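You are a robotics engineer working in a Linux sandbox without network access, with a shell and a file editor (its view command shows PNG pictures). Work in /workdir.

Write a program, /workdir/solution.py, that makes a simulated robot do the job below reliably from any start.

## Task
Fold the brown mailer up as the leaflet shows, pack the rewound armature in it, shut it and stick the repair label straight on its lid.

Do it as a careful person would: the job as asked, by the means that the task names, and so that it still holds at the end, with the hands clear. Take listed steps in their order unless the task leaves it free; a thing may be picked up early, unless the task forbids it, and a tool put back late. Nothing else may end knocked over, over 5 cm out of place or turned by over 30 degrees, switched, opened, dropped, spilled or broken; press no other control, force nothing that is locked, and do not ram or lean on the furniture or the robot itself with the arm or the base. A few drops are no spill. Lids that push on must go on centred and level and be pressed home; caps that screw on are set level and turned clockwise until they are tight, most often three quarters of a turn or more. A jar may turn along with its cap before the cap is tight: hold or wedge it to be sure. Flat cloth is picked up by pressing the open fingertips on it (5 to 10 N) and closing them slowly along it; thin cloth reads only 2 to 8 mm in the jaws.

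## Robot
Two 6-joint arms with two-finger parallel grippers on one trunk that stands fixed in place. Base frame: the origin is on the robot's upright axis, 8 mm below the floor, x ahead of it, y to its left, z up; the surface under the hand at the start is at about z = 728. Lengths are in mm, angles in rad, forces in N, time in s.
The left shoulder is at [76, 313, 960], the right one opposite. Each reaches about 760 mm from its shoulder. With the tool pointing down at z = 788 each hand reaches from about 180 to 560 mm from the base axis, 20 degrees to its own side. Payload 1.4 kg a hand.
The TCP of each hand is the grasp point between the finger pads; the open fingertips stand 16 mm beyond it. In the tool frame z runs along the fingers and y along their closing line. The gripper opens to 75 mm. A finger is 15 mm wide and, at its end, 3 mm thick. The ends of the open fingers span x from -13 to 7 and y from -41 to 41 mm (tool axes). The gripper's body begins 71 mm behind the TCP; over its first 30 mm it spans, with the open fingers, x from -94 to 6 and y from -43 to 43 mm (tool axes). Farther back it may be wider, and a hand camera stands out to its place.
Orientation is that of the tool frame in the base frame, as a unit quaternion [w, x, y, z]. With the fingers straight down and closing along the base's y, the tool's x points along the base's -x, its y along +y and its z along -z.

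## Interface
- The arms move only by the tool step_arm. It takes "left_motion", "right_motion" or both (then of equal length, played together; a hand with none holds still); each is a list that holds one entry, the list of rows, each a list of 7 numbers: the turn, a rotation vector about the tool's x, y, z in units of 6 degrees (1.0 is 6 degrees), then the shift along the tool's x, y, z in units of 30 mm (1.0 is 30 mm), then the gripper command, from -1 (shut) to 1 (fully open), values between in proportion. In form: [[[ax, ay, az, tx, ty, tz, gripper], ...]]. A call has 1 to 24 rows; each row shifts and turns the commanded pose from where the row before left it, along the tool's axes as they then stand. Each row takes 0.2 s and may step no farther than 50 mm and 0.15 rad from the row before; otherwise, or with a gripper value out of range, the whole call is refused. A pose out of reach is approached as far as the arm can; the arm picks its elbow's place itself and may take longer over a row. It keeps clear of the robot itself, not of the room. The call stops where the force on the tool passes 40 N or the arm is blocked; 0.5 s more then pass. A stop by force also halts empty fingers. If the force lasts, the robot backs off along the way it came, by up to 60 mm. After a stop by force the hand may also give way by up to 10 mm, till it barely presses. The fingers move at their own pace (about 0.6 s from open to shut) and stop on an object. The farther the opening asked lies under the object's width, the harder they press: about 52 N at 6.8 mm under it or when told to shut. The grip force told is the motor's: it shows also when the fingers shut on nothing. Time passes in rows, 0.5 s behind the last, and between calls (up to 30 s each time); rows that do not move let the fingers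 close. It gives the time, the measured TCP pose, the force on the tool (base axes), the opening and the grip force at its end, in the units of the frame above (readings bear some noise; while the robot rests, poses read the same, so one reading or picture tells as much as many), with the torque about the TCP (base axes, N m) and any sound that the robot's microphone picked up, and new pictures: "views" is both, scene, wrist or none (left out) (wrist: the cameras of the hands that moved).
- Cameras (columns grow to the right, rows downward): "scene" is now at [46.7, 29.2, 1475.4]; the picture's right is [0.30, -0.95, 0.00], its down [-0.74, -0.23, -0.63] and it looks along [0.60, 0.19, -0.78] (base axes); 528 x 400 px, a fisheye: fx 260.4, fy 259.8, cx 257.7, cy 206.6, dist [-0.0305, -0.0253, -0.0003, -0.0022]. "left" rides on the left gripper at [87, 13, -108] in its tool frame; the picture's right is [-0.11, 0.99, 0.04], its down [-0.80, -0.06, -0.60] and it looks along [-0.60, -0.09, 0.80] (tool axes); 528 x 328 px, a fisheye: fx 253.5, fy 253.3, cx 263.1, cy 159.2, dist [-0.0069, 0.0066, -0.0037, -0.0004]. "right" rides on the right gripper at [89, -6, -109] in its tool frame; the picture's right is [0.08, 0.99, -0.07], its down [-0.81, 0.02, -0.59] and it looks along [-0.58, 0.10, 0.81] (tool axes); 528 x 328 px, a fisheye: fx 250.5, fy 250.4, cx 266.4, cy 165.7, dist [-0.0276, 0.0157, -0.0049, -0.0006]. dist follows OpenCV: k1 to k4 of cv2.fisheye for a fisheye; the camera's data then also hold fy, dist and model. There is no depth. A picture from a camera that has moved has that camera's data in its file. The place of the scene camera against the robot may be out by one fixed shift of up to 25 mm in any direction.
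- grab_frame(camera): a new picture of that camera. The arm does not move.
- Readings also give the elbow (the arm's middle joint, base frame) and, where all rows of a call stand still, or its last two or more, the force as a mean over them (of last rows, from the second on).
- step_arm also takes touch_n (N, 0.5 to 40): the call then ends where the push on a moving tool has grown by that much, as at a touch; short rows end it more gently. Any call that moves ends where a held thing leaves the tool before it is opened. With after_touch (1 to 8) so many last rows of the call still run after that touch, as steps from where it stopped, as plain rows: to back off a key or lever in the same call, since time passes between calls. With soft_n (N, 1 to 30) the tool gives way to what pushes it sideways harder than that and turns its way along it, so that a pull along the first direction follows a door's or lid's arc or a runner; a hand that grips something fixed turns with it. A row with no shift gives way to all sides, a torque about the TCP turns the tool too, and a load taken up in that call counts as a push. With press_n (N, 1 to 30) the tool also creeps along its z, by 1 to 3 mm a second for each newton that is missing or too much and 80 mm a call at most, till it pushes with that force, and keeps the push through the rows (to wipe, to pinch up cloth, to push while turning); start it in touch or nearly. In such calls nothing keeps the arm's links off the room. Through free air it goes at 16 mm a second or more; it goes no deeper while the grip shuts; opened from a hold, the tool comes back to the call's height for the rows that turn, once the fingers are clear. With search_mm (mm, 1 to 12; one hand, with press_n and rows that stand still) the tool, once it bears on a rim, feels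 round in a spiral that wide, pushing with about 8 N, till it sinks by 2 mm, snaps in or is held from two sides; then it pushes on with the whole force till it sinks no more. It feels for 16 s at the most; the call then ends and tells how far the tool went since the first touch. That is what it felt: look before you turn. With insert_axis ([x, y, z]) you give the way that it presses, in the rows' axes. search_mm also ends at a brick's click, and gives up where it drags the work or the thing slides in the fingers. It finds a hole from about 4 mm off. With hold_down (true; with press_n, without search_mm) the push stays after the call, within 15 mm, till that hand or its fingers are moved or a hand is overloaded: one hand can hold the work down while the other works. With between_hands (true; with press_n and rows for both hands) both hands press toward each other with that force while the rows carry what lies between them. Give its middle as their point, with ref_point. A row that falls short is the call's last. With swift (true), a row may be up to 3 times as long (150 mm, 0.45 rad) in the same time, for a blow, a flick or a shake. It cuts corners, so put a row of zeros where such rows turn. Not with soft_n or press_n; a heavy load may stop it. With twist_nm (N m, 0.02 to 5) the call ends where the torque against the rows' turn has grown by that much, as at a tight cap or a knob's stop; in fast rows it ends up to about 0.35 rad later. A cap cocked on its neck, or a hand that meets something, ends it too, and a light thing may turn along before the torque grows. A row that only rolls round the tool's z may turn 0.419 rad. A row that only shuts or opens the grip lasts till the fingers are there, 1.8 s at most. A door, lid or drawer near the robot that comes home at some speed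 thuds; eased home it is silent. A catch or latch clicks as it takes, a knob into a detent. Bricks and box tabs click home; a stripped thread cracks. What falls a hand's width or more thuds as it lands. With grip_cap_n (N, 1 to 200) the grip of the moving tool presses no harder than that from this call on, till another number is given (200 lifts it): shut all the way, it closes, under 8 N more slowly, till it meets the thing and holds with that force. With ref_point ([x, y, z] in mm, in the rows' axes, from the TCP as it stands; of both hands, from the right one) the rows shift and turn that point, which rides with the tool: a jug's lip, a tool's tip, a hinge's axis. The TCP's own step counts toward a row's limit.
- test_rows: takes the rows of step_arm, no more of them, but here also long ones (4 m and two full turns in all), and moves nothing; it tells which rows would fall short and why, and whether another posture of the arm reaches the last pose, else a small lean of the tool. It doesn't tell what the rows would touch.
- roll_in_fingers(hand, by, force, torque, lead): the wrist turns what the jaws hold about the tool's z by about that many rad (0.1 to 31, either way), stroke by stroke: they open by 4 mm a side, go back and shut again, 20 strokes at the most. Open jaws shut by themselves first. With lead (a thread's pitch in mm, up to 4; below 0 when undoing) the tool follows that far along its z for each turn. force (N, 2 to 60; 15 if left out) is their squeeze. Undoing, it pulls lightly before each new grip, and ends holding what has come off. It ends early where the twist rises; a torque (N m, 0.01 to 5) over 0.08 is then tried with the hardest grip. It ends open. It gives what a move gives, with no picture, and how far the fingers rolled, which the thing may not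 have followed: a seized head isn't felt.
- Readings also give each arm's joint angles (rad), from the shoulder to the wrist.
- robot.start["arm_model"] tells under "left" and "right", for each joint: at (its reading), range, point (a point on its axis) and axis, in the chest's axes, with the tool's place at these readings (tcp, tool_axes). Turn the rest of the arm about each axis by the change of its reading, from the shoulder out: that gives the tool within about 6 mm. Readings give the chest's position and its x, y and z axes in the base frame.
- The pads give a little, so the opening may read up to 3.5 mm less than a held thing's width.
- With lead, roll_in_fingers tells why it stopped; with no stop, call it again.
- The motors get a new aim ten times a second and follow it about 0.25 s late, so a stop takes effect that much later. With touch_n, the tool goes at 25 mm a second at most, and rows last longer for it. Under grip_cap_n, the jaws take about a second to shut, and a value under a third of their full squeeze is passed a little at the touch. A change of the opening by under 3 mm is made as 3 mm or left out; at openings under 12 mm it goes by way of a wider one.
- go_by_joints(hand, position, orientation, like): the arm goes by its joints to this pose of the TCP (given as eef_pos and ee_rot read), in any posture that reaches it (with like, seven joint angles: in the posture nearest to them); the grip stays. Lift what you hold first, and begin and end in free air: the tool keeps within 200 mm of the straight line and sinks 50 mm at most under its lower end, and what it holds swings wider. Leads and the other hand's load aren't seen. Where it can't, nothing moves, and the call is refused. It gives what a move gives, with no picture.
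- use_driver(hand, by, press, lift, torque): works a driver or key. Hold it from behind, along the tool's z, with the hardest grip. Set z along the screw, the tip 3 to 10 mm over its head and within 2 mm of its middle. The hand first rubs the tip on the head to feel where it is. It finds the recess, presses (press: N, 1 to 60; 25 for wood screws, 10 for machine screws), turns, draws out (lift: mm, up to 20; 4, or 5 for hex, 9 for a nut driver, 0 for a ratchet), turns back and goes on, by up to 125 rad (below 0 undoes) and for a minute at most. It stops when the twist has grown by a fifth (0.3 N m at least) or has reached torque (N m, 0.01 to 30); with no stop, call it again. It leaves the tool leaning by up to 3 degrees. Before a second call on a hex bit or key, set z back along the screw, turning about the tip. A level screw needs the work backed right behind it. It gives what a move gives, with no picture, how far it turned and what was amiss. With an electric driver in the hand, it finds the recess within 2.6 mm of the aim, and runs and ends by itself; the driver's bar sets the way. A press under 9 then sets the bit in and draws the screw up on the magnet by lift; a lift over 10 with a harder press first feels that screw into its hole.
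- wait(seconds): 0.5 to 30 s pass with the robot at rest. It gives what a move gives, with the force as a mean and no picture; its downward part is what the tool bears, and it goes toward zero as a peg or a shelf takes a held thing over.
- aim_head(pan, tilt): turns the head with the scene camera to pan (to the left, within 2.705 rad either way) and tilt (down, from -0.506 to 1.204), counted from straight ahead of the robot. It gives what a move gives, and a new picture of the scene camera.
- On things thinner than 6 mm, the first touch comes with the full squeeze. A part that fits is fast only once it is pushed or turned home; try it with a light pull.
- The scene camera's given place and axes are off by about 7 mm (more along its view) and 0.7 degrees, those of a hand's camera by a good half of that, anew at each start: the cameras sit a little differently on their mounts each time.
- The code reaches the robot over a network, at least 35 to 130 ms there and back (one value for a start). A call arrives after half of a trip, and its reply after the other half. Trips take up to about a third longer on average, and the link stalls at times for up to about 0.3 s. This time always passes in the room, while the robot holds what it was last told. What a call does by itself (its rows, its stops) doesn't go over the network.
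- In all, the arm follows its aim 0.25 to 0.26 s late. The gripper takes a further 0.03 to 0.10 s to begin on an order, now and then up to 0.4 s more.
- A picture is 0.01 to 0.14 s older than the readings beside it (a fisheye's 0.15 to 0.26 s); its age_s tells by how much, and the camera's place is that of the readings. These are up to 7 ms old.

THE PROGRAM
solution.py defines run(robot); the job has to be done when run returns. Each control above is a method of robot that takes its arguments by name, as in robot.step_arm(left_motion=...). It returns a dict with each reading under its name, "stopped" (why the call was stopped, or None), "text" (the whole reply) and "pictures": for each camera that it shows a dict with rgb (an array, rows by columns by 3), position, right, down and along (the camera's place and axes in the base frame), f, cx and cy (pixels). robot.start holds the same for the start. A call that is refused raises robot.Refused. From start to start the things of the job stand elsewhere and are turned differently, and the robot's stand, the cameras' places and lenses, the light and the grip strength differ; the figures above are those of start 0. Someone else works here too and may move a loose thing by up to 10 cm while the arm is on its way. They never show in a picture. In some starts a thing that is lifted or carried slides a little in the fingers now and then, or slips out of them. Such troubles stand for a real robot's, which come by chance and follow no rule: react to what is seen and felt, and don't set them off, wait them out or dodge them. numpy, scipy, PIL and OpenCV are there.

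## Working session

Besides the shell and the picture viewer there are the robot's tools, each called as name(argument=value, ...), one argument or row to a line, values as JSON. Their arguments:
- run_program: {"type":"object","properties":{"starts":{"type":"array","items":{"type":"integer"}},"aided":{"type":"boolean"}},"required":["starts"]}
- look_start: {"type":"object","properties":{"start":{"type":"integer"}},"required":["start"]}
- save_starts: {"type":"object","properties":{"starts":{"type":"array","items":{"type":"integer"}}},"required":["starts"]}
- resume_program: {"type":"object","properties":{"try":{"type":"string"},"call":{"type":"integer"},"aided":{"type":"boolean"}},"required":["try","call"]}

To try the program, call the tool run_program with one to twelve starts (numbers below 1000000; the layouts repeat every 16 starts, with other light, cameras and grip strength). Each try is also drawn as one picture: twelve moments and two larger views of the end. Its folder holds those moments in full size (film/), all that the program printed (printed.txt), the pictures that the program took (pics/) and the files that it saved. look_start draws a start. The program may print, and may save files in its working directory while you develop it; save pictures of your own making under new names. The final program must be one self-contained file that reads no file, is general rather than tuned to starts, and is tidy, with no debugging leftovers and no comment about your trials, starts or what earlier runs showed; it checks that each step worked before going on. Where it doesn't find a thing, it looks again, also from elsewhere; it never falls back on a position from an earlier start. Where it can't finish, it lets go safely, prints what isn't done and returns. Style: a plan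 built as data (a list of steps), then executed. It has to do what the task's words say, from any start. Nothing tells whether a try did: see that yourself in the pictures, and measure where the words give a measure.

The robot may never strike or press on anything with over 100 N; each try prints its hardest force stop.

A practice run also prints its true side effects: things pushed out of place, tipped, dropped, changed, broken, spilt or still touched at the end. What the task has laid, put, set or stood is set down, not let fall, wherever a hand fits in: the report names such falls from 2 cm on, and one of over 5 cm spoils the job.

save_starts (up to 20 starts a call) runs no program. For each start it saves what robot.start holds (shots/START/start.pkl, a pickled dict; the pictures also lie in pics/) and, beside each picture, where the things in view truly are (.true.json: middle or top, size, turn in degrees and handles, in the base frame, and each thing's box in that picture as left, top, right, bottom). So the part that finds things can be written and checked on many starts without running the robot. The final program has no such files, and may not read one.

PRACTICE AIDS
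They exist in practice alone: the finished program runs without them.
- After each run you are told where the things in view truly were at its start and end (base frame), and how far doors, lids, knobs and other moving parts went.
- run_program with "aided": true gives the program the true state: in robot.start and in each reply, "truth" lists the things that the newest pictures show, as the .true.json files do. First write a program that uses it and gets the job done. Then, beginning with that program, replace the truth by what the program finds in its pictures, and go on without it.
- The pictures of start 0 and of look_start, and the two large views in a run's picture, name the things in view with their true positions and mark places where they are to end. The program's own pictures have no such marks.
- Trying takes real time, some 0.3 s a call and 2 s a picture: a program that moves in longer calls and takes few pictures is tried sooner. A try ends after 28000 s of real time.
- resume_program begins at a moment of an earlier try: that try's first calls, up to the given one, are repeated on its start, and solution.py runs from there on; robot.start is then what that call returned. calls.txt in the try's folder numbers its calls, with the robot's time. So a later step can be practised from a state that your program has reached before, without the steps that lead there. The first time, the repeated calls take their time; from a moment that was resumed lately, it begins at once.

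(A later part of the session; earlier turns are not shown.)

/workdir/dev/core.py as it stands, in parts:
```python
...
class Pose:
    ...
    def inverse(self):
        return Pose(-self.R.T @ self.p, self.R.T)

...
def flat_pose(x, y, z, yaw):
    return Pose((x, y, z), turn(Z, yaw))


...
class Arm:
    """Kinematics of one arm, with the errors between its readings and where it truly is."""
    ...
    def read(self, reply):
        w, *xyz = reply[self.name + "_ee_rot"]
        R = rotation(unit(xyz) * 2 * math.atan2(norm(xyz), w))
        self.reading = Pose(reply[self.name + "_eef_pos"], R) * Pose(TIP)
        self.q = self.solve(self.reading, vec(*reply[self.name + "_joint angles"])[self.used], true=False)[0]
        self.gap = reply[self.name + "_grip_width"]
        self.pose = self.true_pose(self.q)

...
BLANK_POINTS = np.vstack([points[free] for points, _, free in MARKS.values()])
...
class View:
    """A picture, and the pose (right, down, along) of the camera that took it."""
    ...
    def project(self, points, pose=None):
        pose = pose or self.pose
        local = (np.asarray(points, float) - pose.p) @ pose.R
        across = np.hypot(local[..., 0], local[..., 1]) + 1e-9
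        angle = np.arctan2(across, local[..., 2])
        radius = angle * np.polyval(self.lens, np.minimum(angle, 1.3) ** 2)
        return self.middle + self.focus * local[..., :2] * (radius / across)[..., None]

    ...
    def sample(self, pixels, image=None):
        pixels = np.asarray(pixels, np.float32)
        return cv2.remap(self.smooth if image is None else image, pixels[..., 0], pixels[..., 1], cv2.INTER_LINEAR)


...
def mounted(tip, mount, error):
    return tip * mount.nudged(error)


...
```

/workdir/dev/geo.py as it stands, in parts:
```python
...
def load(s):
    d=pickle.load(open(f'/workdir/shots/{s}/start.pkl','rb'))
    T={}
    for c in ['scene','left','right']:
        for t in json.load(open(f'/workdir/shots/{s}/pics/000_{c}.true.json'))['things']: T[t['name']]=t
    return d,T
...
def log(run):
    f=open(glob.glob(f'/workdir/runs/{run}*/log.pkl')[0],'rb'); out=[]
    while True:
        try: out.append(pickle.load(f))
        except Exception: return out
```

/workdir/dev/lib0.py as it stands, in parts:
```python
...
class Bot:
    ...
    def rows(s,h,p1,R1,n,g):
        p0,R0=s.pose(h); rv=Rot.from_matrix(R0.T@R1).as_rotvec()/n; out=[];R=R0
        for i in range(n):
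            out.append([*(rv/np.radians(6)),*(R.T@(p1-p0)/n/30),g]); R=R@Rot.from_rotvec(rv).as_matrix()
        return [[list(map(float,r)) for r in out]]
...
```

```bash
cd /workdir && for f in e16 e18 e19 e21 e23; do echo "#### $f"; sed '/^def run/,$d' exp/$f.py; done; for f in e26 e27 e28; do echo "#### $f"; cat exp/$f.py; done
```

```text
#### e16
def on_inner(s,o,phi,r,y,off):
    P=panel_poses({('outer',s):o,('top',s):phi/2,('inner',s):phi/2})['inner',s]
    return P((s*(INNER_X+r),y,-off)),P.R
def side_lift(rig,a,s,f=5.5):
    H=side_hand(s,0,0,10); y=-5; g=24; out=H[:,1]*np.sign(H[0,1]*s)
    def tip(p,F=ZERO): return AT(rig,vec(*p)-out*g/2,H,F,g)
    e=vec(s*END_X,y,0); d=s*X
    rig.move({a:[tip(e+12*d+90*Z),tip(e+12*d+12*Z)]})
    rig.move({a:[tip(e+12*d),tip(e+12*d,-3*Z),tip(e,-3*Z-3*d),tip(e-2*d,-3*Z-f*d)]},50); note(where(rig,a))
    def edge(al,f,t,k=0):
        p,R=on_inner(s,al,0,55.5+k,y,0); return tip(p,R@(-f*d+t*Z))
    rig.move({a:[edge(al,f,t) for al,f,t in ((0,f,0),(5,f,.6),(10,f,1),(15,f,1.3),(20,f-.5,1.4),(25,f-1,1.4))]},60); note(where(rig,a)); upd(rig)
    rig.move({a:[edge(25,0,0,4),edge(23,0,0,25)]},100); return upd(rig)
def roll_aim(rig,s,o,phi,r,roll,gap,F):
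    p,R=on_inner(s,o,phi,r,-5,np.interp(phi,(0,90),(3,0))); H=side_hand(s,0,np.interp(o,(30,80),(5,25)),roll)
    if gap is None: gap=(100.5-s*p[0])/cos(roll)
    out=H[:,1]*np.sign(H[0,1]*s); F=R@Z*F
    if phi>100: F=F*(0,0,1)
    return AT(rig,p+out*gap/2,H,F,gap)
def side_roll(rig,a,s):
    for P in ([(35,18,47,33,0,.5),(50,18,47,35,0,.6),(65,18,45,38,20,.7),(78,18,43,41,50,.8),(90,20,42,41,60,1.5),(90,40,42,41,60,2.5),(90,60,43,41,None,1.5)],[(90,90,43,30,None,1.5)],[(90,112,42,22,None,2),(90,135,42,15,None,2)],[(90,155,42,8,None,2)],[(90,180,42,0,None,0)]):
        rig.move({a:[roll_aim(rig,s,*p) for p in P]},70); note(where(rig,a),a.gap); upd(rig)
    rig.move({a:a.aim._replace(gap=0)},grip_cap_n=15); note(where(rig,a),a.gap); upd(rig)
def side_scoop(rig,a,s):
    H=side_hand(s,0,5,33)
    rig.move({a:[AT(rig,(s*240,-5,20),H,gap=0),AT(rig,(s*238,-5,2),H,(0,0,-1)),AT(rig,(s*212,-5,2),H,(-s*1.5,0,-1))]},60); note(where(rig,a))
    def S(o,phi,r):
        aim=roll_aim(rig,s,o,phi,r,33,0,1); return aim._replace(force=aim.force-rig.box.R@X*s*1.5)
    rig.move({a:[S(3,18,50),S(14,20,50),S(25,20,50)]},70); note(where(rig,a)); upd(rig)
#### e18
def wall_aim(rig,s,f=90,F=ZERO,gap=0,box=None,back=0,T=ZERO):
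    box=box or rig.box
    P=box*hinge((0,FRONT_Y,1.5),-X,f-90); tip=P*Pose((s*35,FRONT_Y,26),side_hand(s,90,30,0))*Pose((0,0,-back)); F=box.R@vec(*F)
    return Aim(tip,F,gap,np.cross(P((s*35,FRONT_Y,1.5))-tip.p,F)+box.R@vec(*T))
def grip_wall(rig,a,s,f):
    rig.move({a:[wall_aim(rig,s,f,gap=30,back=85),wall_aim(rig,s,f,gap=30,back=55)]}); rig.settle(a)
    rig.move({a:wall_aim(rig,s,f,gap=30)},80); rig.move({a:wall_aim(rig,s,f)},grip_cap_n=30)
    rig.move({a:wall_aim(rig,s,90,(0,0,-12))}); note(where(rig,a),a.gap); upd(rig)
def drop_wall(rig,a,s):
    rig.move({a:wall_aim(rig,s,90)}); rig.move({a:wall_aim(rig,s,88,gap=30)},grip_cap_n=200)
    rig.move({a:[wall_aim(rig,s,88,gap=30,back=85),AT(rig,(s*200,-40,140),side_hand(s,40,20,0))]})
def side(rig,a,h,s):
    tilted=rig.box*Pose(5*Z)*hinge((-s*OUTER_X,0,0),-s*Y,3)*hinge((0,BACK_Y,0),-X,4)
    H=side_hand(s,0,5,30)
    rig.move({h:wall_aim(rig,-s,box=tilted),a:[AT(rig,(s*240,-5,90),H,gap=0)]}); upd(rig)
    rig.move({a:[AT(rig,(s*240,-5,20),H),AT(rig,(s*238,-5,3),H),AT(rig,(s*215,-5,3),H)]},80); note(where(rig,a))
    def S(o,phi,r):
        aim=roll_aim(rig,s,o,phi,r,33,0,1); return aim._replace(force=aim.force-rig.box.R@X*s*1.5)
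    rig.move({a:[S(8,8,50),S(15,14,50),S(25,16,50)],h:[wall_aim(rig,-s,90,(0,0,-6)),wall_aim(rig,-s,90,(0,0,-14))]},70); note(where(rig,a)); upd(rig)
    for P in ([(35,10,47,33,0,.5),(50,8,45,35,0,.6),(65,8,42,38,20,.7),(78,8,36,41,50,.8),(90,10,30,41,60,1.5),(90,30,30,41,60,4)],[(90,50,33,41,None,2.5),(90,65,38,41,None,1.5)],[(90,90,40,30,None,1.5)],[(90,112,40,22,None,2),(90,135,40,15,None,2)],[(90,155,40,8,None,2)],[(90,176,40,-2,None,0)]):
        rig.move({a:[roll_aim(rig,s,*p) for p in P]},70); note(where(rig,a),a.gap); upd(rig)
    rig.move({a:roll_aim(rig,s,90,180,40,-4,10,0)._replace(gap=0)},grip_cap_n=20); note(where(rig,a),a.gap); upd(rig)
    rig.move({a:a.aim._replace(gap=30)},grip_cap_n=200); upd(rig)
#### e19
def off_side(rig,a,s):
    rig.move({a:[Aim(a.aim.pose*Pose((0,0,-40))),AT(rig,(s*170,-30,130),side_hand(s,40,20,0))]}); upd(rig,'off')
def side(rig,a,h,s):
    tilted=rig.box*Pose(5*Z)*hinge((-s*OUTER_X,0,0),-s*Y,3)*hinge((0,BACK_Y,0),-X,4)
    H=side_hand(s,0,5,30)
    rig.move({h:wall_aim(rig,-s,box=tilted),a:[AT(rig,(s*240,-5,90),H,gap=0)]})
    rig.move({a:[AT(rig,(s*240,-5,20),H),AT(rig,(s*238,-5,3),H),AT(rig,(s*215,-5,3),H)]},80)
    def S(o,phi,r):
        aim=roll_aim(rig,s,o,phi,r,33,0,1); return aim._replace(force=aim.force-rig.box.R@X*s*1.5)
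    rig.move({a:[S(8,8,50),S(15,14,50),S(25,16,50)],h:[wall_aim(rig,-s,90,(0,0,-6)),wall_aim(rig,-s,90,(0,0,-14))]},70); upd(rig)
    P=[(35,10,47,33,0,.5),(50,8,45,35,0,.6),(65,8,42,38,20,.7),(78,8,36,41,50,.8),(90,10,30,41,60,1.5),(90,30,30,41,60,4),(90,50,33,41,None,2.5),(90,65,38,41,None,1.5),(90,90,40,30,None,1.5),(90,112,42,22,None,2),(90,135,45,15,None,2),(90,158,50,4,None,2)]
    rig.move({a:[roll_aim(rig,s,*p) for p in P]},70); note(where(rig,a),a.gap); upd(rig); mark(rig,'x8b')
    rig.move({a:roll_aim(rig,s,90,180,43,-2,10,0)._replace(gap=5)},60,grip_cap_n=25); note(where(rig,a),a.gap); upd(rig)
    a.aim=a.aim._replace(gap=0)
    rig.move({a:roll_aim(rig,s,90,180,49,-2,10,0)._replace(gap=0,force=-8*Z)},40,grip_cap_n=6); note(where(rig,a),a.gap); upd(rig)
    rig.move({a:a.aim._replace(force=ZERO)})
    rig.move({a:a.aim._replace(gap=30)},grip_cap_n=200); upd(rig)
    H=side_hand(s,0,25,0)
    rig.move({a:[AT(rig,(s*95,-5,75),H),AT(rig,(s*92,-5,72),H,gap=0)]}); rig.settle(a)
    rig.move({a:[AT(rig,(s*92,-5,63),H),AT(rig,(s*92,-5,62),H,(0,0,-12))]},50); note(where(rig,a),a.gap); upd(rig)
#### e21
def seat(rig,a,s):
    H=side_hand(s,0,15,0)
    rig.move({a:[AT(rig,(s*92,0,100),H,gap=0),AT(rig,(s*92,0,72),H)]}); rig.settle(a,within=1.5)
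    rig.move({a:[AT(rig,(s*92,0,62),H,(0,0,-14)),AT(rig,(s*92,0,64),H)]},50); off_side(rig,a,s)
#### e23
def pack(rig,c,yaw,lean):
    L=rig.left; H=turn(Y,lean)@hand(yaw); G=Pose(c+H@vec(0,0,9),H)
    rig.move({L:[Aim(G*Pose((0,0,-70)),gap=62),Aim(G*Pose((0,0,-35)))]}); rig.settle(L,within=1.5); rig.move({L:Aim(G)},80)
    rig.move({L:Aim(G,gap=0)},400,grip_cap_n=200); note(L.gap)
    rig.move({L:[Aim(Pose(G.p+vec(10,0,40),H),4*Z),Aim(Pose(G.p+vec(60,0,110),H),4*Z)]},100); note(where(rig,L),L.gap)
    pitch=math.degrees(math.asin(H[:,2]@vec(cos(yaw),sin(yaw),0))); K=hand(0,pitch); P=lambda z,w=4,gap=None:AT(rig,vec(0,4,z)+K@vec(0,0,9),K,(0,0,w),gap)
    rig.move({L:[P(130),P(90)]}); rig.settle(L,within=1.2); note(where(rig,L),L.gap,truth(rig,('left',))[2].get('rewound armature'))
    rig.move({L:[P(24),P(20,0)]},60); note(where(rig,L)); rig.move({L:P(21,0,48)},60); rig.move({L:[P(90,0),P(130,0),AT(rig,(-190,0,170),hand(30))]})
    note(truth(rig,('left','scene'))[2].get('rewound armature')); return upd(rig)
def UP(rig,B): return rig.box*hinge((0,BACK_Y,1.5),X,B-90)
def tuck_aim(rig,s,B,t=0,gap=0,back=0,F=ZERO,T=ZERO):
    P=UP(rig,B)*hinge((0,BACK_Y,150.3),X,t)*Pose((s*20,BACK_Y,165),side_hand(s,90,48,0))*Pose((0,0,-back))
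    return Aim(P,F,gap,T)
def grip_tuck(rig,a,s,B):
    rig.move({a:[tuck_aim(rig,s,B,0,50,120),tuck_aim(rig,s,B,0,50,70)]}); rig.settle(a,within=1.5)
    rig.move({a:tuck_aim(rig,s,B,0,50)},100); rig.move({a:tuck_aim(rig,s,B)},400,grip_cap_n=30)
    rig.move({a:tuck_aim(rig,s,88)}); note(where(rig,a),a.gap); upd(rig)
def drop_tuck(rig,a,s,B,t=0):
    rig.move({a:tuck_aim(rig,s,B,t,40)},grip_cap_n=200); rig.move({a:tuck_aim(rig,s,B,t,40,120)})
def wing(rig,a,h,s,B=84,hold=2):
    U=UP(rig,B); H=side_hand(s,90,48,0); held=h.aim
    def W(w,M=0,r=36,off=2,dz=0,gap=None):
        n=vec(s*sin(w),cos(w),0); p=vec(s*WING_X,BACK_Y,108+dz)+r*vec(s*cos(w),-sin(w),0)+off*n
        if gap is None: gap=max(0,BACK_Y+3-p[1])
        return Aim(U*Pose(p+Y*gap/2+s*X*5,H),U.R@(-n*M/r),gap)
    def go(P,v=80):
        A=[W(*p) for p in P]
        rig.move({a:A,h:[held._replace(force=-.7*u.force,torque=-.7*np.cross(u.pose.p-held.pose.p,u.force)*Z) for u in A]},v); note(where(rig,a),a.gap); return upd(rig)
    rig.move({a:[W(-10,0,120,2,50),W(-15,0,60),W(-15,0,36)]})
    go([(0,0,36,5),(15,120,36,5),(30,80,36,4),(60,80)]); go([(90,100),(120,120)]); go([(150,140)])
    rig.move({a:W(175,0,34,gap=6)._replace(gap=0),h:held},grip_cap_n=15); note(a.gap); upd(rig)
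    rig.robot.wait(seconds=hold)
    rig.move({a:[W(150),W(120),W(90),W(70),W(40,0,90,2,40)]},grip_cap_n=200); return upd(rig,'free')
#### e26
def nudge_front(rig,a,s):
    H=side_hand(s,90,40,0)
    N=lambda f,F=0,dz=0,x=65:Aim(rig.box*hinge((0,FRONT_Y,1.5),-X,f-90)*Pose((s*x,FRONT_Y-6,42+dz),H),rig.box.R@vec(0,F,0),0)
    rig.move({a:[N(80,0,50,120),N(58,0,25),N(58)]}); rig.move({a:N(95,2.5)},80); upd(rig,'nudge')
    rig.move({a:[N(75),N(80,0,50,120),AT(rig,(s*200,-40,130),side_hand(s,40,20,0))]}); upd(rig,'free')
def lid_aim(rig,s,B=90,F=ZERO,gap=0,box=None,back=0):
    box=box or rig.box
    tip=box*hinge((0,BACK_Y,1.5),X,B-90)*Pose((s*68,BACK_Y,80),side_hand(s,90,52,0))*Pose((0,0,-back))
    return Aim(tip,box.R@vec(*F),gap)
def grip_lid(rig,a,s,B):
    rig.move({a:[lid_aim(rig,s,B,gap=55,back=125),lid_aim(rig,s,B,gap=55,back=100)]}); rig.settle(a,within=1.5)
    rig.move({a:lid_aim(rig,s,B,gap=55)},100); rig.move({a:lid_aim(rig,s,B)},400,grip_cap_n=40); note(where(rig,a),a.gap); upd(rig)
    rig.move({a:[lid_aim(rig,s,80,(0,0,-3)),lid_aim(rig,s,91,(0,-1,-10))]},80); note(where(rig,a),a.gap); upd(rig)
def drop_lid(rig,a,s):
    rig.move({a:lid_aim(rig,s,88)}); rig.move({a:lid_aim(rig,s,86,gap=45)},grip_cap_n=200)
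    rig.move({a:[lid_aim(rig,s,86,gap=45,back=115),AT(rig,(s*210,-40,140),side_hand(s,40,20,0))]})
def roll_aim(rig,s,o,phi,r,roll,gap,F):
    k=np.interp(phi,(60,150),(0,1))
    p,R=on_inner(s,o,phi,r,-5+28*k,np.interp(phi,(0,90),(3,0))); H=side_hand(s,0,np.interp(o,(30,80),(5,30))+14*k,roll)
    if gap is None: gap=(100.5-s*p[0])/cos(roll)
    out=H[:,1]*np.sign(H[0,1]*s); F=R@Z*F
    if phi>100: F=F*(0,0,1)
    return AT(rig,p+out*gap/2,H,F,gap)
def palm(rig,a,s):
    H=side_hand(s,0,44,0)
    W=lambda z,gap,N=0:AT(rig,(s*95,23,z),H,(0,0,-N),gap)._replace(torque=rig.box.R@vec(N*58,0,0))
    rig.move({a:W(24,12)},80,pause=1); note(where(rig,a),a.gap); upd(rig)
    for z,N in ((18,0),(14,0),(11,2),(10,8),(9,14)):
        rig.move({a:W(z,12,N)},40); note(where(rig,a),a.gap); upd(rig)
    rig.move({a:[W(14,12),W(16,28),W(50,30)]},100); upd(rig)
def side(rig,a,h,s,hold):
    tilted=rig.box*Pose(5*Z)*hinge((-s*OUTER_X,0,0),-s*Y,3)*hinge((0,BACK_Y,0),-X,8)
    H=side_hand(s,0,5,30)
    rig.move({h:hold(ZERO,tilted),a:[AT(rig,(s*240,-5,90),H,gap=0)]}); upd(rig,'tilt')
    rig.move({a:[AT(rig,(s*240,-5,20),H),AT(rig,(s*238,-5,3),H),AT(rig,(s*215,-5,3),H)]},80)
    def S(o,phi,r):
        aim=roll_aim(rig,s,o,phi,r,33,0,1); return aim._replace(force=aim.force-rig.box.R@X*s*1.5)
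    rig.move({a:[S(8,8,50),S(15,14,50),S(25,16,50)],h:[hold((0,0,-6)),hold((s,-1,-12))]},70); upd(rig)
    P=[(35,10,47,33,0,.5),(50,8,45,35,0,.6),(65,8,42,38,20,.7),(78,8,36,41,50,.8),(90,10,30,41,60,1.5),(90,30,30,41,60,4),(90,50,33,41,None,2.5),(90,65,38,41,None,1.5),(90,90,40,30,None,1.5),(90,112,42,22,None,2),(90,135,42,15,None,2),(90,158,42,4,None,2)]
    for Q in (P[:8],P[8:11],P[11:]):
        A=[roll_aim(rig,s,*p) for p in Q]
        rig.move({a:A,h:[hold(vec(0,-1,-12)-.7*(rig.box.R.T@u.force)*X) for u in A]},70); note(where(rig,a)); upd(rig)
    mark(rig,'low%d'%s); palm(rig,a,s)
def run(robot):
    rig=resume(robot,'x5'); L,R=rig.arms
    nudge_front(rig,R,1); leave_floor(rig,L,-1); A=upd(rig); grip_lid(rig,L,-1,72 if DRY else A['B']); mark(rig,'y1')
    side(rig,R,L,1,lambda F,box=None:lid_aim(rig,-1,91,F,box=box)); mark(rig,'y2')
#### e27
def roll_aim(rig,s,o,phi,r,roll,gap,F):
    p,R=on_inner(s,o,phi,r,0,np.interp(phi,(0,90),(3,0))); H=side_hand(s,0,np.interp(o,(30,80),(5,32)),roll)
    if gap is None: gap=(100.5-s*p[0])/cos(roll)
    out=H[:,1]*np.sign(H[0,1]*s); F=R@Z*F
    if phi>100: F=F*(0,0,1)
    return AT(rig,p+out*gap/2,H,F,gap)
def latch(rig,a,h,s,hold):
    H=side_hand(s,0,32,-2)
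    W=lambda z,gap,x=95,F=ZERO:AT(rig,(s*x,0,z),H,F,gap)
    rig.move({a:W(22,0)},100,grip_cap_n=20,pause=2); note(where(rig,a),a.gap)
    rig.move({a:[W(20,0,96,(s*5,0,0)),W(20,16,98,(s*5,0,0))],h:hold((-4*s,-1,-12))},100,grip_cap_n=200); note(where(rig,a),a.gap); upd(rig)
    rig.move({a:W(10,16,98,(s*5,0,-6))},30); note(where(rig,a),a.gap); upd(rig)
    rig.move({a:[W(12,16,96),W(14,26),W(75,30)],h:hold((0,-1,-8))},100); upd(rig)
    H=side_hand(s,0,25,0)
    rig.move({a:[AT(rig,(s*92,-8,78),H,gap=30),AT(rig,(s*92,-8,75),H,gap=0)]}); rig.settle(a,within=1.5)
    rig.move({a:[AT(rig,(s*92,-8,63),H,(0,0,-14)),AT(rig,(s*92,-8,66),H)]},50); off_side(rig,a,s)
def side(rig,a,h,s,hold):
    tilted=rig.box*Pose(5*Z)*hinge((-s*OUTER_X,0,0),-s*Y,3)*hinge((0,BACK_Y,0),-X,8)
    H=side_hand(s,0,5,30)
    rig.move({h:hold(ZERO,tilted),a:[AT(rig,(s*240,-5,90),H,gap=0)]}); upd(rig,'tilt')
    rig.move({a:[AT(rig,(s*240,-5,20),H),AT(rig,(s*238,-5,3),H),AT(rig,(s*215,-5,3),H)]},80)
    def S(o,phi,r):
        aim=roll_aim(rig,s,o,phi,r,33,0,1); return aim._replace(force=aim.force-rig.box.R@X*s*1.5)
    rig.move({a:[S(8,8,50),S(15,14,50),S(25,16,50)],h:[hold((0,0,-6)),hold((s,-1,-12))]},70); upd(rig)
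    P=[(35,10,47,33,0,.5),(50,8,45,35,0,.6),(65,8,42,38,20,.7),(78,8,36,41,50,.8),(90,10,30,41,60,1.5),(90,30,30,41,60,4),(90,50,33,41,None,2.5),(90,65,38,41,None,1.5),(90,90,40,30,None,1.5),(90,112,42,22,None,2),(90,135,45,15,None,2),(90,158,48,4,None,2)]
    A=[roll_aim(rig,s,*p) for p in P]
    rig.move({a:A,h:[hold(vec(0,-1,-12)-.7*(rig.box.R.T@u.force)*X) for u in A]},70); note(where(rig,a)); upd(rig)
    rig.robot.wait(seconds=6)
    mark(rig,'low%d'%s); latch(rig,a,h,s,hold)
    if _ALL.get('Ro' if s>0 else 'Lo',90)<85: raise Trouble('open')
def run(robot):
    rig=resume(robot,'y1'); L,R=rig.arms
    side(rig,R,L,1,lambda F,box=None:lid_aim(rig,-1,91,F,box=box))
    drop_lid(rig,L,-1); A=upd(rig,'free'); grip_lid(rig,R,1,A['B'])
    side(rig,L,R,-1,lambda F,box=None:lid_aim(rig,1,91,F,box=box)); mark(rig,'y2')
    wing(rig,L,R,-1,90)
#### e28
def park(rig,*arms): rig.move({a:Aim(Pose((330,a.side*310,890),hand(-a.side*10)),gap=60) for a in arms})
def pack(rig,c,yaw,lean):
    L=rig.left; H=turn(Y,lean)@hand(yaw); G=Pose(c+H@vec(0,0,9),H)
    rig.move({L:[Aim(G*Pose((0,0,-70)),gap=62),Aim(G*Pose((0,0,-35)))]}); rig.settle(L,within=1.5); rig.move({L:Aim(G)},80)
    rig.move({L:Aim(G,gap=0)},400,grip_cap_n=200); note(L.gap); g=L.gap+8
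    rig.move({L:[Aim(Pose(G.p+vec(10,0,40),H),4*Z),Aim(Pose(G.p+vec(60,0,110),H),4*Z)]},100); note(where(rig,L),L.gap)
    pitch=math.degrees(math.asin(H[:,2]@vec(cos(yaw),sin(yaw),0)))
    def P(z,y=0,roll=10,w=4,gap=None,x=0):
        K=hand(0,pitch,roll); return AT(rig,vec(x,y,z)+K@vec(0,0,9),K,(0,0,w),gap)
    rig.move({L:[P(130,-40,x=-150),P(120,-25),P(90,-5)]}); rig.settle(L,within=1.2); note(where(rig,L),L.gap); upd(rig)
    rig.move({L:[P(24),P(20,w=0)]},60); note(where(rig,L)); upd(rig); rig.move({L:P(21,w=0,gap=g)},60); rig.move({L:[P(60,-5,w=0),P(110,-25,w=0),AT(rig,(-190,-40,150),hand(30))]})
    t=truth(rig,('left','scene'))[2].get('rewound armature'); A=upd(rig)
    if t: note(rig.box.inverse()(t['centre']),t['yaw']-rig.box.yaw)
    return A
def tuck_aim(rig,s,B,t=0,gap=0,back=0,F=ZERO,T=ZERO):
    P=UP(rig,B)*hinge((0,BACK_Y,150.3),X,t)*Pose((s*25,BACK_Y,166),side_hand(s,90,60,0))*Pose((0,0,-back))
    return Aim(P,F,gap,T)
def grip_tuck(rig,a,s,B=90):
    rig.move({a:[tuck_aim(rig,s,B,0,40,120),tuck_aim(rig,s,B,0,40,70)]}); rig.settle(a,within=1.5)
    rig.move({a:tuck_aim(rig,s,B,0,40)},100); rig.move({a:tuck_aim(rig,s,B)},400,grip_cap_n=30); note(where(rig,a),a.gap); upd(rig)
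def wing(rig,a,h,s,B=90,hold=3):
    U=UP(rig,B); H=side_hand(s,90,48,0); held=h.aim
    def W(w,M=0,r=36,off=2,dz=0,gap=None):
        n=vec(s*sin(w),cos(w),0); p=vec(s*WING_X,BACK_Y,108+dz)+r*vec(s*cos(w),-sin(w),0)+off*n
        if gap is None: gap=max(0,BACK_Y+3-p[1])
        return Aim(U*Pose(p+Y*gap/2+s*X*5,H),U.R@(-n*M/r),gap)
    def go(P,v=80):
        A=[W(*p) for p in P]
        rig.move({a:A,h:[held._replace(force=-.7*u.force-4*Z,torque=-.7*np.cross(u.pose.p-held.pose.p,u.force)*Z) for u in A]},v); note(where(rig,a),a.gap); return upd(rig)
    rig.move({a:[W(-10,0,120,2,50),W(-15,0,60),W(-15,0,36)]})
    go([(0,0,36,5),(15,120,36,5),(30,80,36,4),(60,70),(90,80),(120,100),(150,140)])
    rig.move({a:[W(120),W(90),W(70),W(40,0,90,2,40)],h:held}); return upd(rig,'free')
def front_aim(rig,s,F=ZERO,gap=0,back=0):
    return Aim(rig.box*Pose((s*55,FRONT_Y,32),side_hand(s,90,35,0))*Pose((0,0,-back)),rig.box.R@vec(*F),gap)
def LID(lam,t=None):
    P=hinge((0,BACK_Y,60.5),X,lam)
    return P if t is None else P*hinge((0,BACK_Y,150.3),X,t)
def fold_tuck(rig,a,h,s):
    park(rig,h)
    def T(lam,t,M=0,N=0,Ml=0,gap=0,back=0):
        P=rig.box*LID(lam,t)*Pose((s*25,BACK_Y,166),side_hand(s,90,60,0))*Pose((0,0,-back)); F=rig.box.R@LID(lam).R@vec(0,(M-Ml)/90,-N)
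        return Aim(P,F,gap,rig.box.R@X*M+np.cross((rig.box*LID(lam))((s*20,BACK_Y,150.3))-P.p,F))
    for P in ([(0,0,0,4),(0,15,280,4),(0,30,230,4),(-3,60,200,4)],[(-8,88,230,4,-60)]):
        rig.move({a:[T(*p) for p in P]},120); note(where(rig,a)); upd(rig)
    rig.robot.wait(seconds=5)
    rig.move({a:[T(0,65,80,7),T(20,52,0,8,300),T(38,42,0,6,200)]},100); note(where(rig,a)); upd(rig); rig.robot.wait(seconds=3)
    rig.move({a:[T(18,48,0,2),T(16,48,gap=30)]},grip_cap_n=200); rig.move({a:T(16,48,gap=30,back=90)}); upd(rig,'free')
    rig.move({a:AT(rig,(s*130,-20,215),side_hand(s,90,30,0))}); return upd(rig)
def wedge(rig,s,lam,t,r2,lean,off=1.5,Mt=0,Ml=0):
    p2=LID(lam,t)((0,BACK_Y+off,150.3+r2)); c=vec(0,cos(lean),sin(lean)); n=LID(lam).R@Y
    gap=(LID(lam)((0,BACK_Y+off,100))-p2)@n/(c@n); gap=float(np.clip(gap,30,70)) if lam+t>90+lean else 60.
    H=turn(X,lean)@side_hand(s,90,25,0); m=LID(lam,t).R@Y; d=LID(lam,t).R@Z
    F=-m*Mt/r2+d*(Ml-Mt/r2*(r2+89.8*cos(t)))/(89.8*sin(t))
    if lam>25: F=F*(0,0,1)
    return AT(rig,p2+c*gap/2-2*H[:,2],H,F,gap)
def shut(rig,a,s,A):
    l0,t0=(14,50) if DRY else (A['lid'],A['tuck'])
    rig.move({a:[AT(rig,(s*60,0,210),side_hand(s,90,25,0),gap=60),wedge(rig,s,l0,t0,34,-10,15)]}); rig.settle(a,within=1.5)
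    for P in ([(l0,t0,34,-12),(18,65,34,-12,1.5,90,60),(18,85,34,-12,1.5,180,40)],[(16,105,34,-14,1.5,230,20),(15,122,34,-14,1.5,260,0)],[(35,120,34,6,1.5,200,130),(50,118,34,20,1.5,170,200)],[(62,117,34,28,1.5,170,250),(72,117,34,33,1.5,170,300)]):
        rig.move({a:[wedge(rig,s,*p) for p in P]},60); note(where(rig,a),a.gap); upd(rig)
    mark(rig,'y5')
    if _ALL.get('tuck',110)<100: return
    H=side_hand(s,90,25,0)
    D=lambda lam,N,r=32,off=4:AT(rig,LID(lam)((0,BACK_Y+off,150.3-r))-Y*28,H,(0,0,-N),56)
    rig.move({a:[D(74,4),D(80,5)]},60); note(where(rig,a)); upd(rig)
    rig.move({a:[D(90,8)]},60); note(where(rig,a)); upd(rig)
    rig.robot.wait(seconds=8)
    E=lambda z,N,gap=0:AT(rig,(s*5,-35,z),H,(0,0,-N),gap)
    rig.move({a:[E(100,0,56),E(100,0)]},60); upd(rig,'free')
    rig.move({a:[E(70,0),E(63,10)]},60); note(where(rig,a)); upd(rig)
    rig.move({a:[E(66,0),E(130,0)]},60); upd(rig,'free'); rig.robot.wait(seconds=10); upd(rig)
def run(robot):
    rig=resume(robot,'y4'); L,R=rig.arms
    A=upd(rig)
    shut(rig,L,-1,A); mark(rig,'y6')
```

```bash
cd /workdir && du -sh runs; df -h . | tail -1; cat > dev/mkset.py <<'EOF'
"""dataset of looks (views + truth) from old start-7 runs"""
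import sys; sys.path.insert(0,'/workdir/dev')
from core import *
import geo
NAMES={'front wall':'front','back wall':'back','lid':'lid','tuck flap':'tuck'}
for s,n in ((-1,'left'),(1,'right')):
    for a,b in (('outer wall','outer'),('wall top','top'),('inner wall','inner'),('front ear','front ear'),('back ear','back ear'),('lid wing','wing')): NAMES[n+' '+a]=(b,s)
if __name__=='__main__':
  errs,p,yaw=pickle.load(open('/workdir/cal/7.pkl','rb')); out=[]; folds={}
  for run in ('032','037','038','059','060','062','063','065','075'):
    L=geo.log(run); arms={h:Arm(h,geo.load(7)[0]) for h in('left','right')}
    for a,e in zip(arms.values(),errs): a.errors=e
    last=L[0][2] if 'left_eef_pos' in L[0][2] else None; grp=[]
    for n,k,o,t in L[1:]+[('x',{},{},'')]:
        if n=='grab_frame': grp.append((k['camera'],o)); continue
        if len(grp)==3 and last:
            T={t['name']:t for c,o_ in grp for t in o_.get('truth',[])}; V=[]
            for nm,t in T.items():
                if 'now' in t: folds[NAMES[nm[13:]]]=t['now']
            for c,o_ in grp:
                v=View(o_['pictures'][c]); P=v.told
                if c in arms: a=arms[c]; a.read(last); P=mounted(a.pose,a.reading.inverse()*v.told,a.errors['camera'])
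                V.append((c,o_['pictures'][c],P.p,P.R))
            m=T.get('brown mailer')
            if m and m['tilt']<1: out.append((run,V,m['centre'],m['yaw'],dict(folds)))
        grp=[]
        if 'left_eef_pos' in o: last=o
  print(len(out)); pickle.dump(out,open('/workdir/tmp/set7.pkl','wb'))
  for i,o in enumerate(out): print(i,o[0],o[2][:2],o[3],' '.join(str(int(o[4].get(k,0))) for k in NAMES.values()))
EOF
python3 dev/mkset.py | awk 'NR==1||NR%4==0'
```

```text
1.9G	runs
/dev/vda        252G  3.3G   78G   5% /
125
2 037 [348.0, -52.0] -14.0 47 21 0 0 0 0 0 0 0 0 0 0 0 0 0 0
6 037 [348.0, -53.0] -14.0 145 117 1 1 0 0 0 -19 0 0 0 0 0 -19 0 0
10 037 [348.0, -53.0] -14.0 86 140 1 1 0 0 0 -7 -7 0 0 0 0 -7 -7 0
14 037 [340.0, -63.0] -15.0 86 85 0 1 0 0 0 -7 -6 0 0 0 0 -7 -6 0
18 038 [340.0, -63.0] -15.0 86 85 0 1 0 0 0 -7 -6 0 0 0 0 -7 -6 0
22 038 [397.0, 6.0] -83.0 78 82 0 1 0 0 0 165 -6 0 0 0 0 -4 -6 0
26 038 [399.0, 6.0] -83.0 78 71 0 1 0 0 0 97 85 0 0 0 0 171 -6 0
30 038 [399.0, 7.0] -83.0 78 72 0 1 0 0 0 97 85 0 0 0 0 100 84 0
34 038 [399.0, 6.0] -83.0 78 72 0 1 0 0 0 97 85 0 0 0 0 100 84 0
38 038 [399.0, 6.0] -83.0 78 72 0 1 0 0 0 97 85 0 0 0 0 92 84 0
42 059 [399.0, 6.0] -83.0 86 72 0 1 0 0 0 97 85 0 0 0 0 100 84 0
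46 059 [396.0, 10.0] -83.0 86 90 0 1 0 0 0 97 85 1 90 56 12 100 90 0
50 059 [397.0, 10.0] -83.0 86 90 0 1 1 0 0 97 85 0 90 70 106 89 89 0
54 059 [397.0, 10.0] -83.0 86 90 0 1 1 0 0 97 85 0 89 70 106 89 89 0
58 060 [396.0, 10.0] -83.0 88 89 2 0 0 0 0 97 85 0 89 81 99 89 89 0
62 060 [399.0, 12.0] -84.0 88 90 0 -1 0 0 0 96 85 0 89 94 84 89 89 1
66 060 [400.0, 12.0] -87.0 89 90 0 -1 89 94 97 89 89 0 89 94 84 89 89 0
70 062 [401.0, 13.0] -87.0 89 90 0 -1 89 94 85 89 89 0 89 94 84 89 89 0
74 062 [394.0, 12.0] -89.0 89 90 0 0 89 94 85 89 89 150 89 94 84 89 89 -1
78 062 [394.0, 12.0] -89.0 89 90 0 0 89 94 85 89 89 86 89 94 84 89 89 -1
82 062 [393.0, 12.0] -89.0 89 90 0 0 89 94 85 89 89 86 89 94 84 89 89 85
86 062 [386.0, 21.0] -86.0 89 90 1 49 89 94 85 89 89 86 89 94 84 89 89 82
90 062 [374.0, 17.0] -86.0 89 90 17 121 89 94 85 89 89 86 89 94 84 89 89 83
94 062 [278.0, -21.0] -70.0 89 89 -1 74 89 94 85 89 89 86 89 94 84 89 89 83
98 063 [396.0, 12.0] -89.0 89 90 1 -1 89 94 85 89 89 89 89 94 84 89 89 -1
102 063 [394.0, 12.0] -90.0 89 90 0 0 89 94 85 89 89 89 89 94 84 89 89 88
106 063 [399.0, 15.0] -93.0 89 91 14 44 89 94 85 89 89 89 89 94 84 89 89 88
110 063 [486.0, -31.0] -134.0 89 91 58 60 89 94 85 89 89 89 89 94 84 89 89 88
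114 063 [488.0, -33.0] -134.0 90 91 86 33 89 93 85 89 89 89 89 94 84 89 89 88
118 065 [399.0, 15.0] -93.0 89 91 24 71 89 94 85 89 89 89 89 94 84 89 89 88
122 065 [400.0, 15.0] -93.0 89 90 80 98 89 94 85 89 89 89 89 94 84 89 89 88
```

```bash
cd /workdir && cat > dev/showset.py <<'EOF'
import sys; sys.path.insert(0,'/workdir/dev')
from core import *
D=pickle.load(open('/workdir/tmp/set7.pkl','rb')); rows=[]
for i in map(int,sys.argv[1:]):
    run,V,c,yaw,f=D[i]; ims=[]
    for cam,pic,p,R in V:
        im=pic['rgb'][...,::-1]
        ims.append(im[::-1,::-1] if cam!='scene' else cv2.resize(im[200:364,130:394],None,fx=2,fy=2,interpolation=cv2.INTER_CUBIC))
    rows.append(np.hstack(ims))
cv2.imwrite('/workdir/tmp/m.png',np.vstack(rows))
EOF
python3 dev/showset.py 14 43 69 106
```

```text
(no output)
```

View /workdir/tmp/m.png

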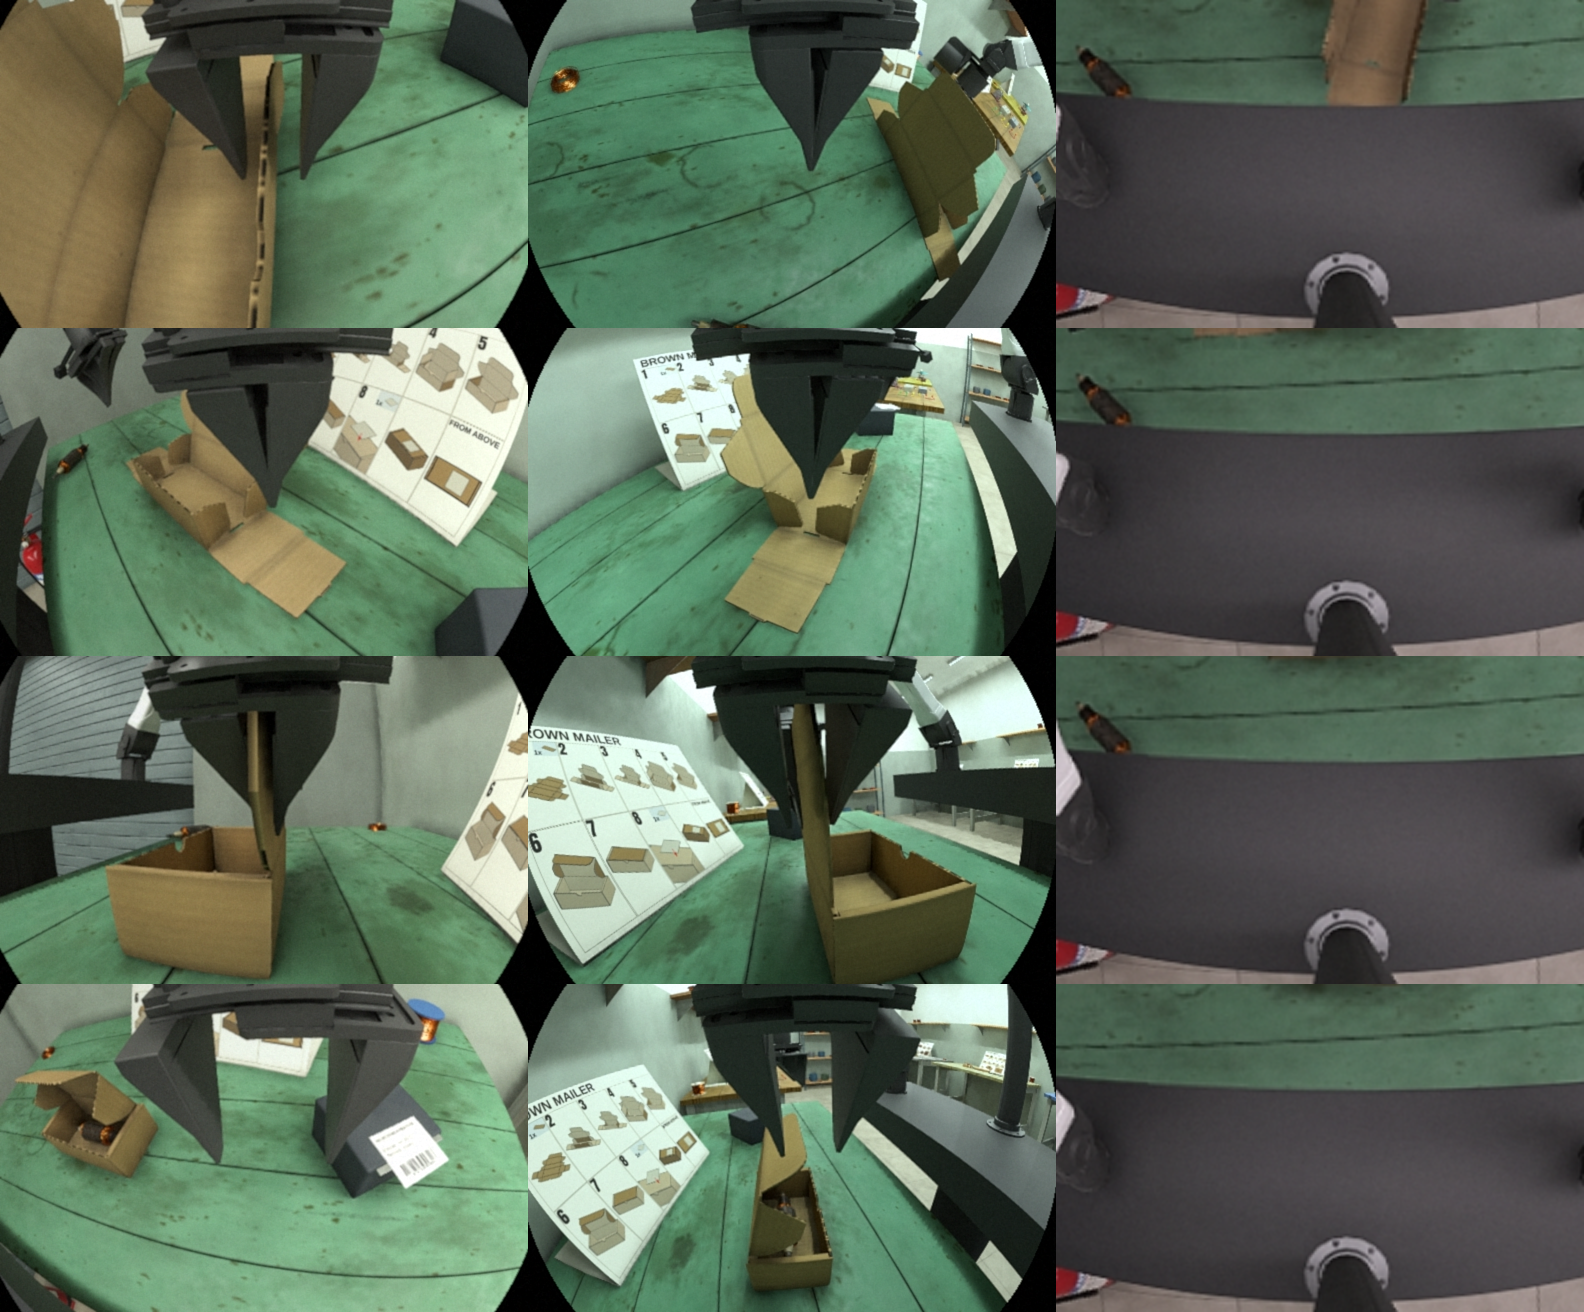

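```bash
cd /workdir && cat > dev/col.py <<'EOF'
import sys; sys.path.insert(0,'/workdir/dev')
from core import *
import geo
np.set_printoptions(precision=2)
for k in range(16):
    d,T=geo.load(k); m=T['brown mailer']; box=flat_pose(*m['centre'][:2],m['centre'][2]-1.4,m['yaw']); s=''
    for c in ('scene','left','right'):
        v=View(d['pictures'][c])
        def col(P):
            px=v.project(box(P)); C=v.sample(px[None])[0]; C=C[C.max(1)>40]
            return C
        A=col(BLANK_POINTS*.5); A=A[A[:,0]>1.2*A[:,2]]; B=col(BLANK_POINTS*1.3); B=B[B[:,1]>1.2*B[:,0]]
        if len(A)<30 or len(B)<30: s+=' |'+' '*38; continue
        a,b=np.median(A,0),np.median(B,0); f=lambda c:f'{np.log(c[0]/c[2]):5.2f} {np.log(c[0]/c[1]):5.2f} {c[1]:4.0f}'
        s+=f' | {f(a)}  /  {f(b)}'
    print(f'{k:2d}',s)
EOF
python3 dev/col.py; cat dev/top16.py
```

```text
 0  |                                       |  0.40  0.17  180  /   0.02 -0.20  143 |                                      
 1  |  0.44  0.09  157  /   0.04 -0.34  159 |                                       |  0.43  0.15  195  /   0.03 -0.24  185
 2  |  0.42  0.07  154  /   0.01 -0.29  132 |  0.46  0.15  190  /   0.02 -0.24  173 |  0.48  0.14  157  /   0.04 -0.26  146
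 3  |  0.40  0.10  115  /  -0.06 -0.32  119 |  0.40  0.16  129  /  -0.09 -0.25  137 |  0.44  0.16  118  /  -0.07 -0.28  120
 4  |  0.53  0.12  116  /   0.11 -0.28  113 |                                       |  0.48  0.10  142  /   0.08 -0.27  149
 5  |  0.69  0.33  136  /   0.04 -0.27  143 |  0.36  0.15  170  /  -0.11 -0.33  161 |  0.54  0.26  143  /   0.01 -0.29  134
 6  |  0.45  0.19  173  /  -0.08 -0.27  161 |  0.35  0.13  195  /  -0.16 -0.31  193 |  0.42  0.15  169  /  -0.12 -0.29  166
 7  |  0.50  0.22  106  /  -0.06 -0.29   95 |  0.46  0.04  160  /  -0.19 -0.50  140 |  0.51  0.13  156  /  -0.05 -0.39  131
 8  |  0.45  0.16  110  /  -0.03 -0.26  101 |  0.41  0.09  159  /  -0.04 -0.31  141 |  0.42  0.18  133  /   0.06 -0.18  122
 9  |  0.38  0.07  151  /  -0.18 -0.36  136 |  0.47  0.23  188  /  -0.09 -0.22  182 |                                      
10  |  0.61  0.31  114  /   0.04 -0.19  112 |  0.47  0.19  199  /   0.00 -0.19  181 |  0.35  0.13  173  /  -0.14 -0.27  176
11  |  0.47  0.23  163  /  -0.10 -0.32  159 |  0.52  0.23  201  /   0.01 -0.28  199 |  0.36  0.12  183  /  -0.23 -0.41  173
12  |  0.61  0.24  147  /  -0.01 -0.23  136 |  0.52  0.21  185  /  -0.05 -0.23  177 |  0.50  0.14  154  /  -0.11 -0.32  145
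13  |  0.37  0.19  133  /  -0.22 -0.31  141 |  0.33  0.13  159  /  -0.18 -0.30  163 |  0.40  0.10  149  /  -0.19 -0.36  155
14  |  0.69  0.18  147  /   0.09 -0.35  130 |  0.47  0.23  183  /   0.02 -0.25  165 |  0.55  0.16  185  /  -0.02 -0.35  161
15  |  0.55  0.24  103  /   0.03 -0.24   83 |                                       |  0.50  0.18  112  /  -0.05 -0.28   83
import sys; sys.path.insert(0,'dev')
from geo import *
ims=[]
for s in range(16):
    d,T=load(s); p=d['pictures']['scene']; z=T['brown mailer']['centre'][2]
    k=3.6; ys=np.arange(700,-700,-k); xs=np.arange(1000,0,-k)
    G=np.stack(np.broadcast_arrays(xs[:,None],ys[None],z),-1)
    uv=project(p,G).astype(np.float32); im=cv2.remap(p['rgb'],uv[...,0],uv[...,1],1)[...,::-1].copy()
    P=lambda x,y:(int((700-y)/k),int((1000-x)/k))
    for x in (200,400,600,800): cv2.line(im,P(x,700),P(x,-700),(255,255,0),1)
    for y in (-300,0,300): cv2.line(im,P(0,y),P(1000,y),(255,255,0),1)
    cv2.putText(im,str(s),(4,20),0,.7,(0,255,255),2); ims.append(im)
cv2.imwrite('tmp/m.png',np.vstack([np.hstack(ims[i:i+4]) for i in range(0,16,4)]))
```

```bash
cd /workdir && python3 dev/top16.py
```

```text
(no output)
```

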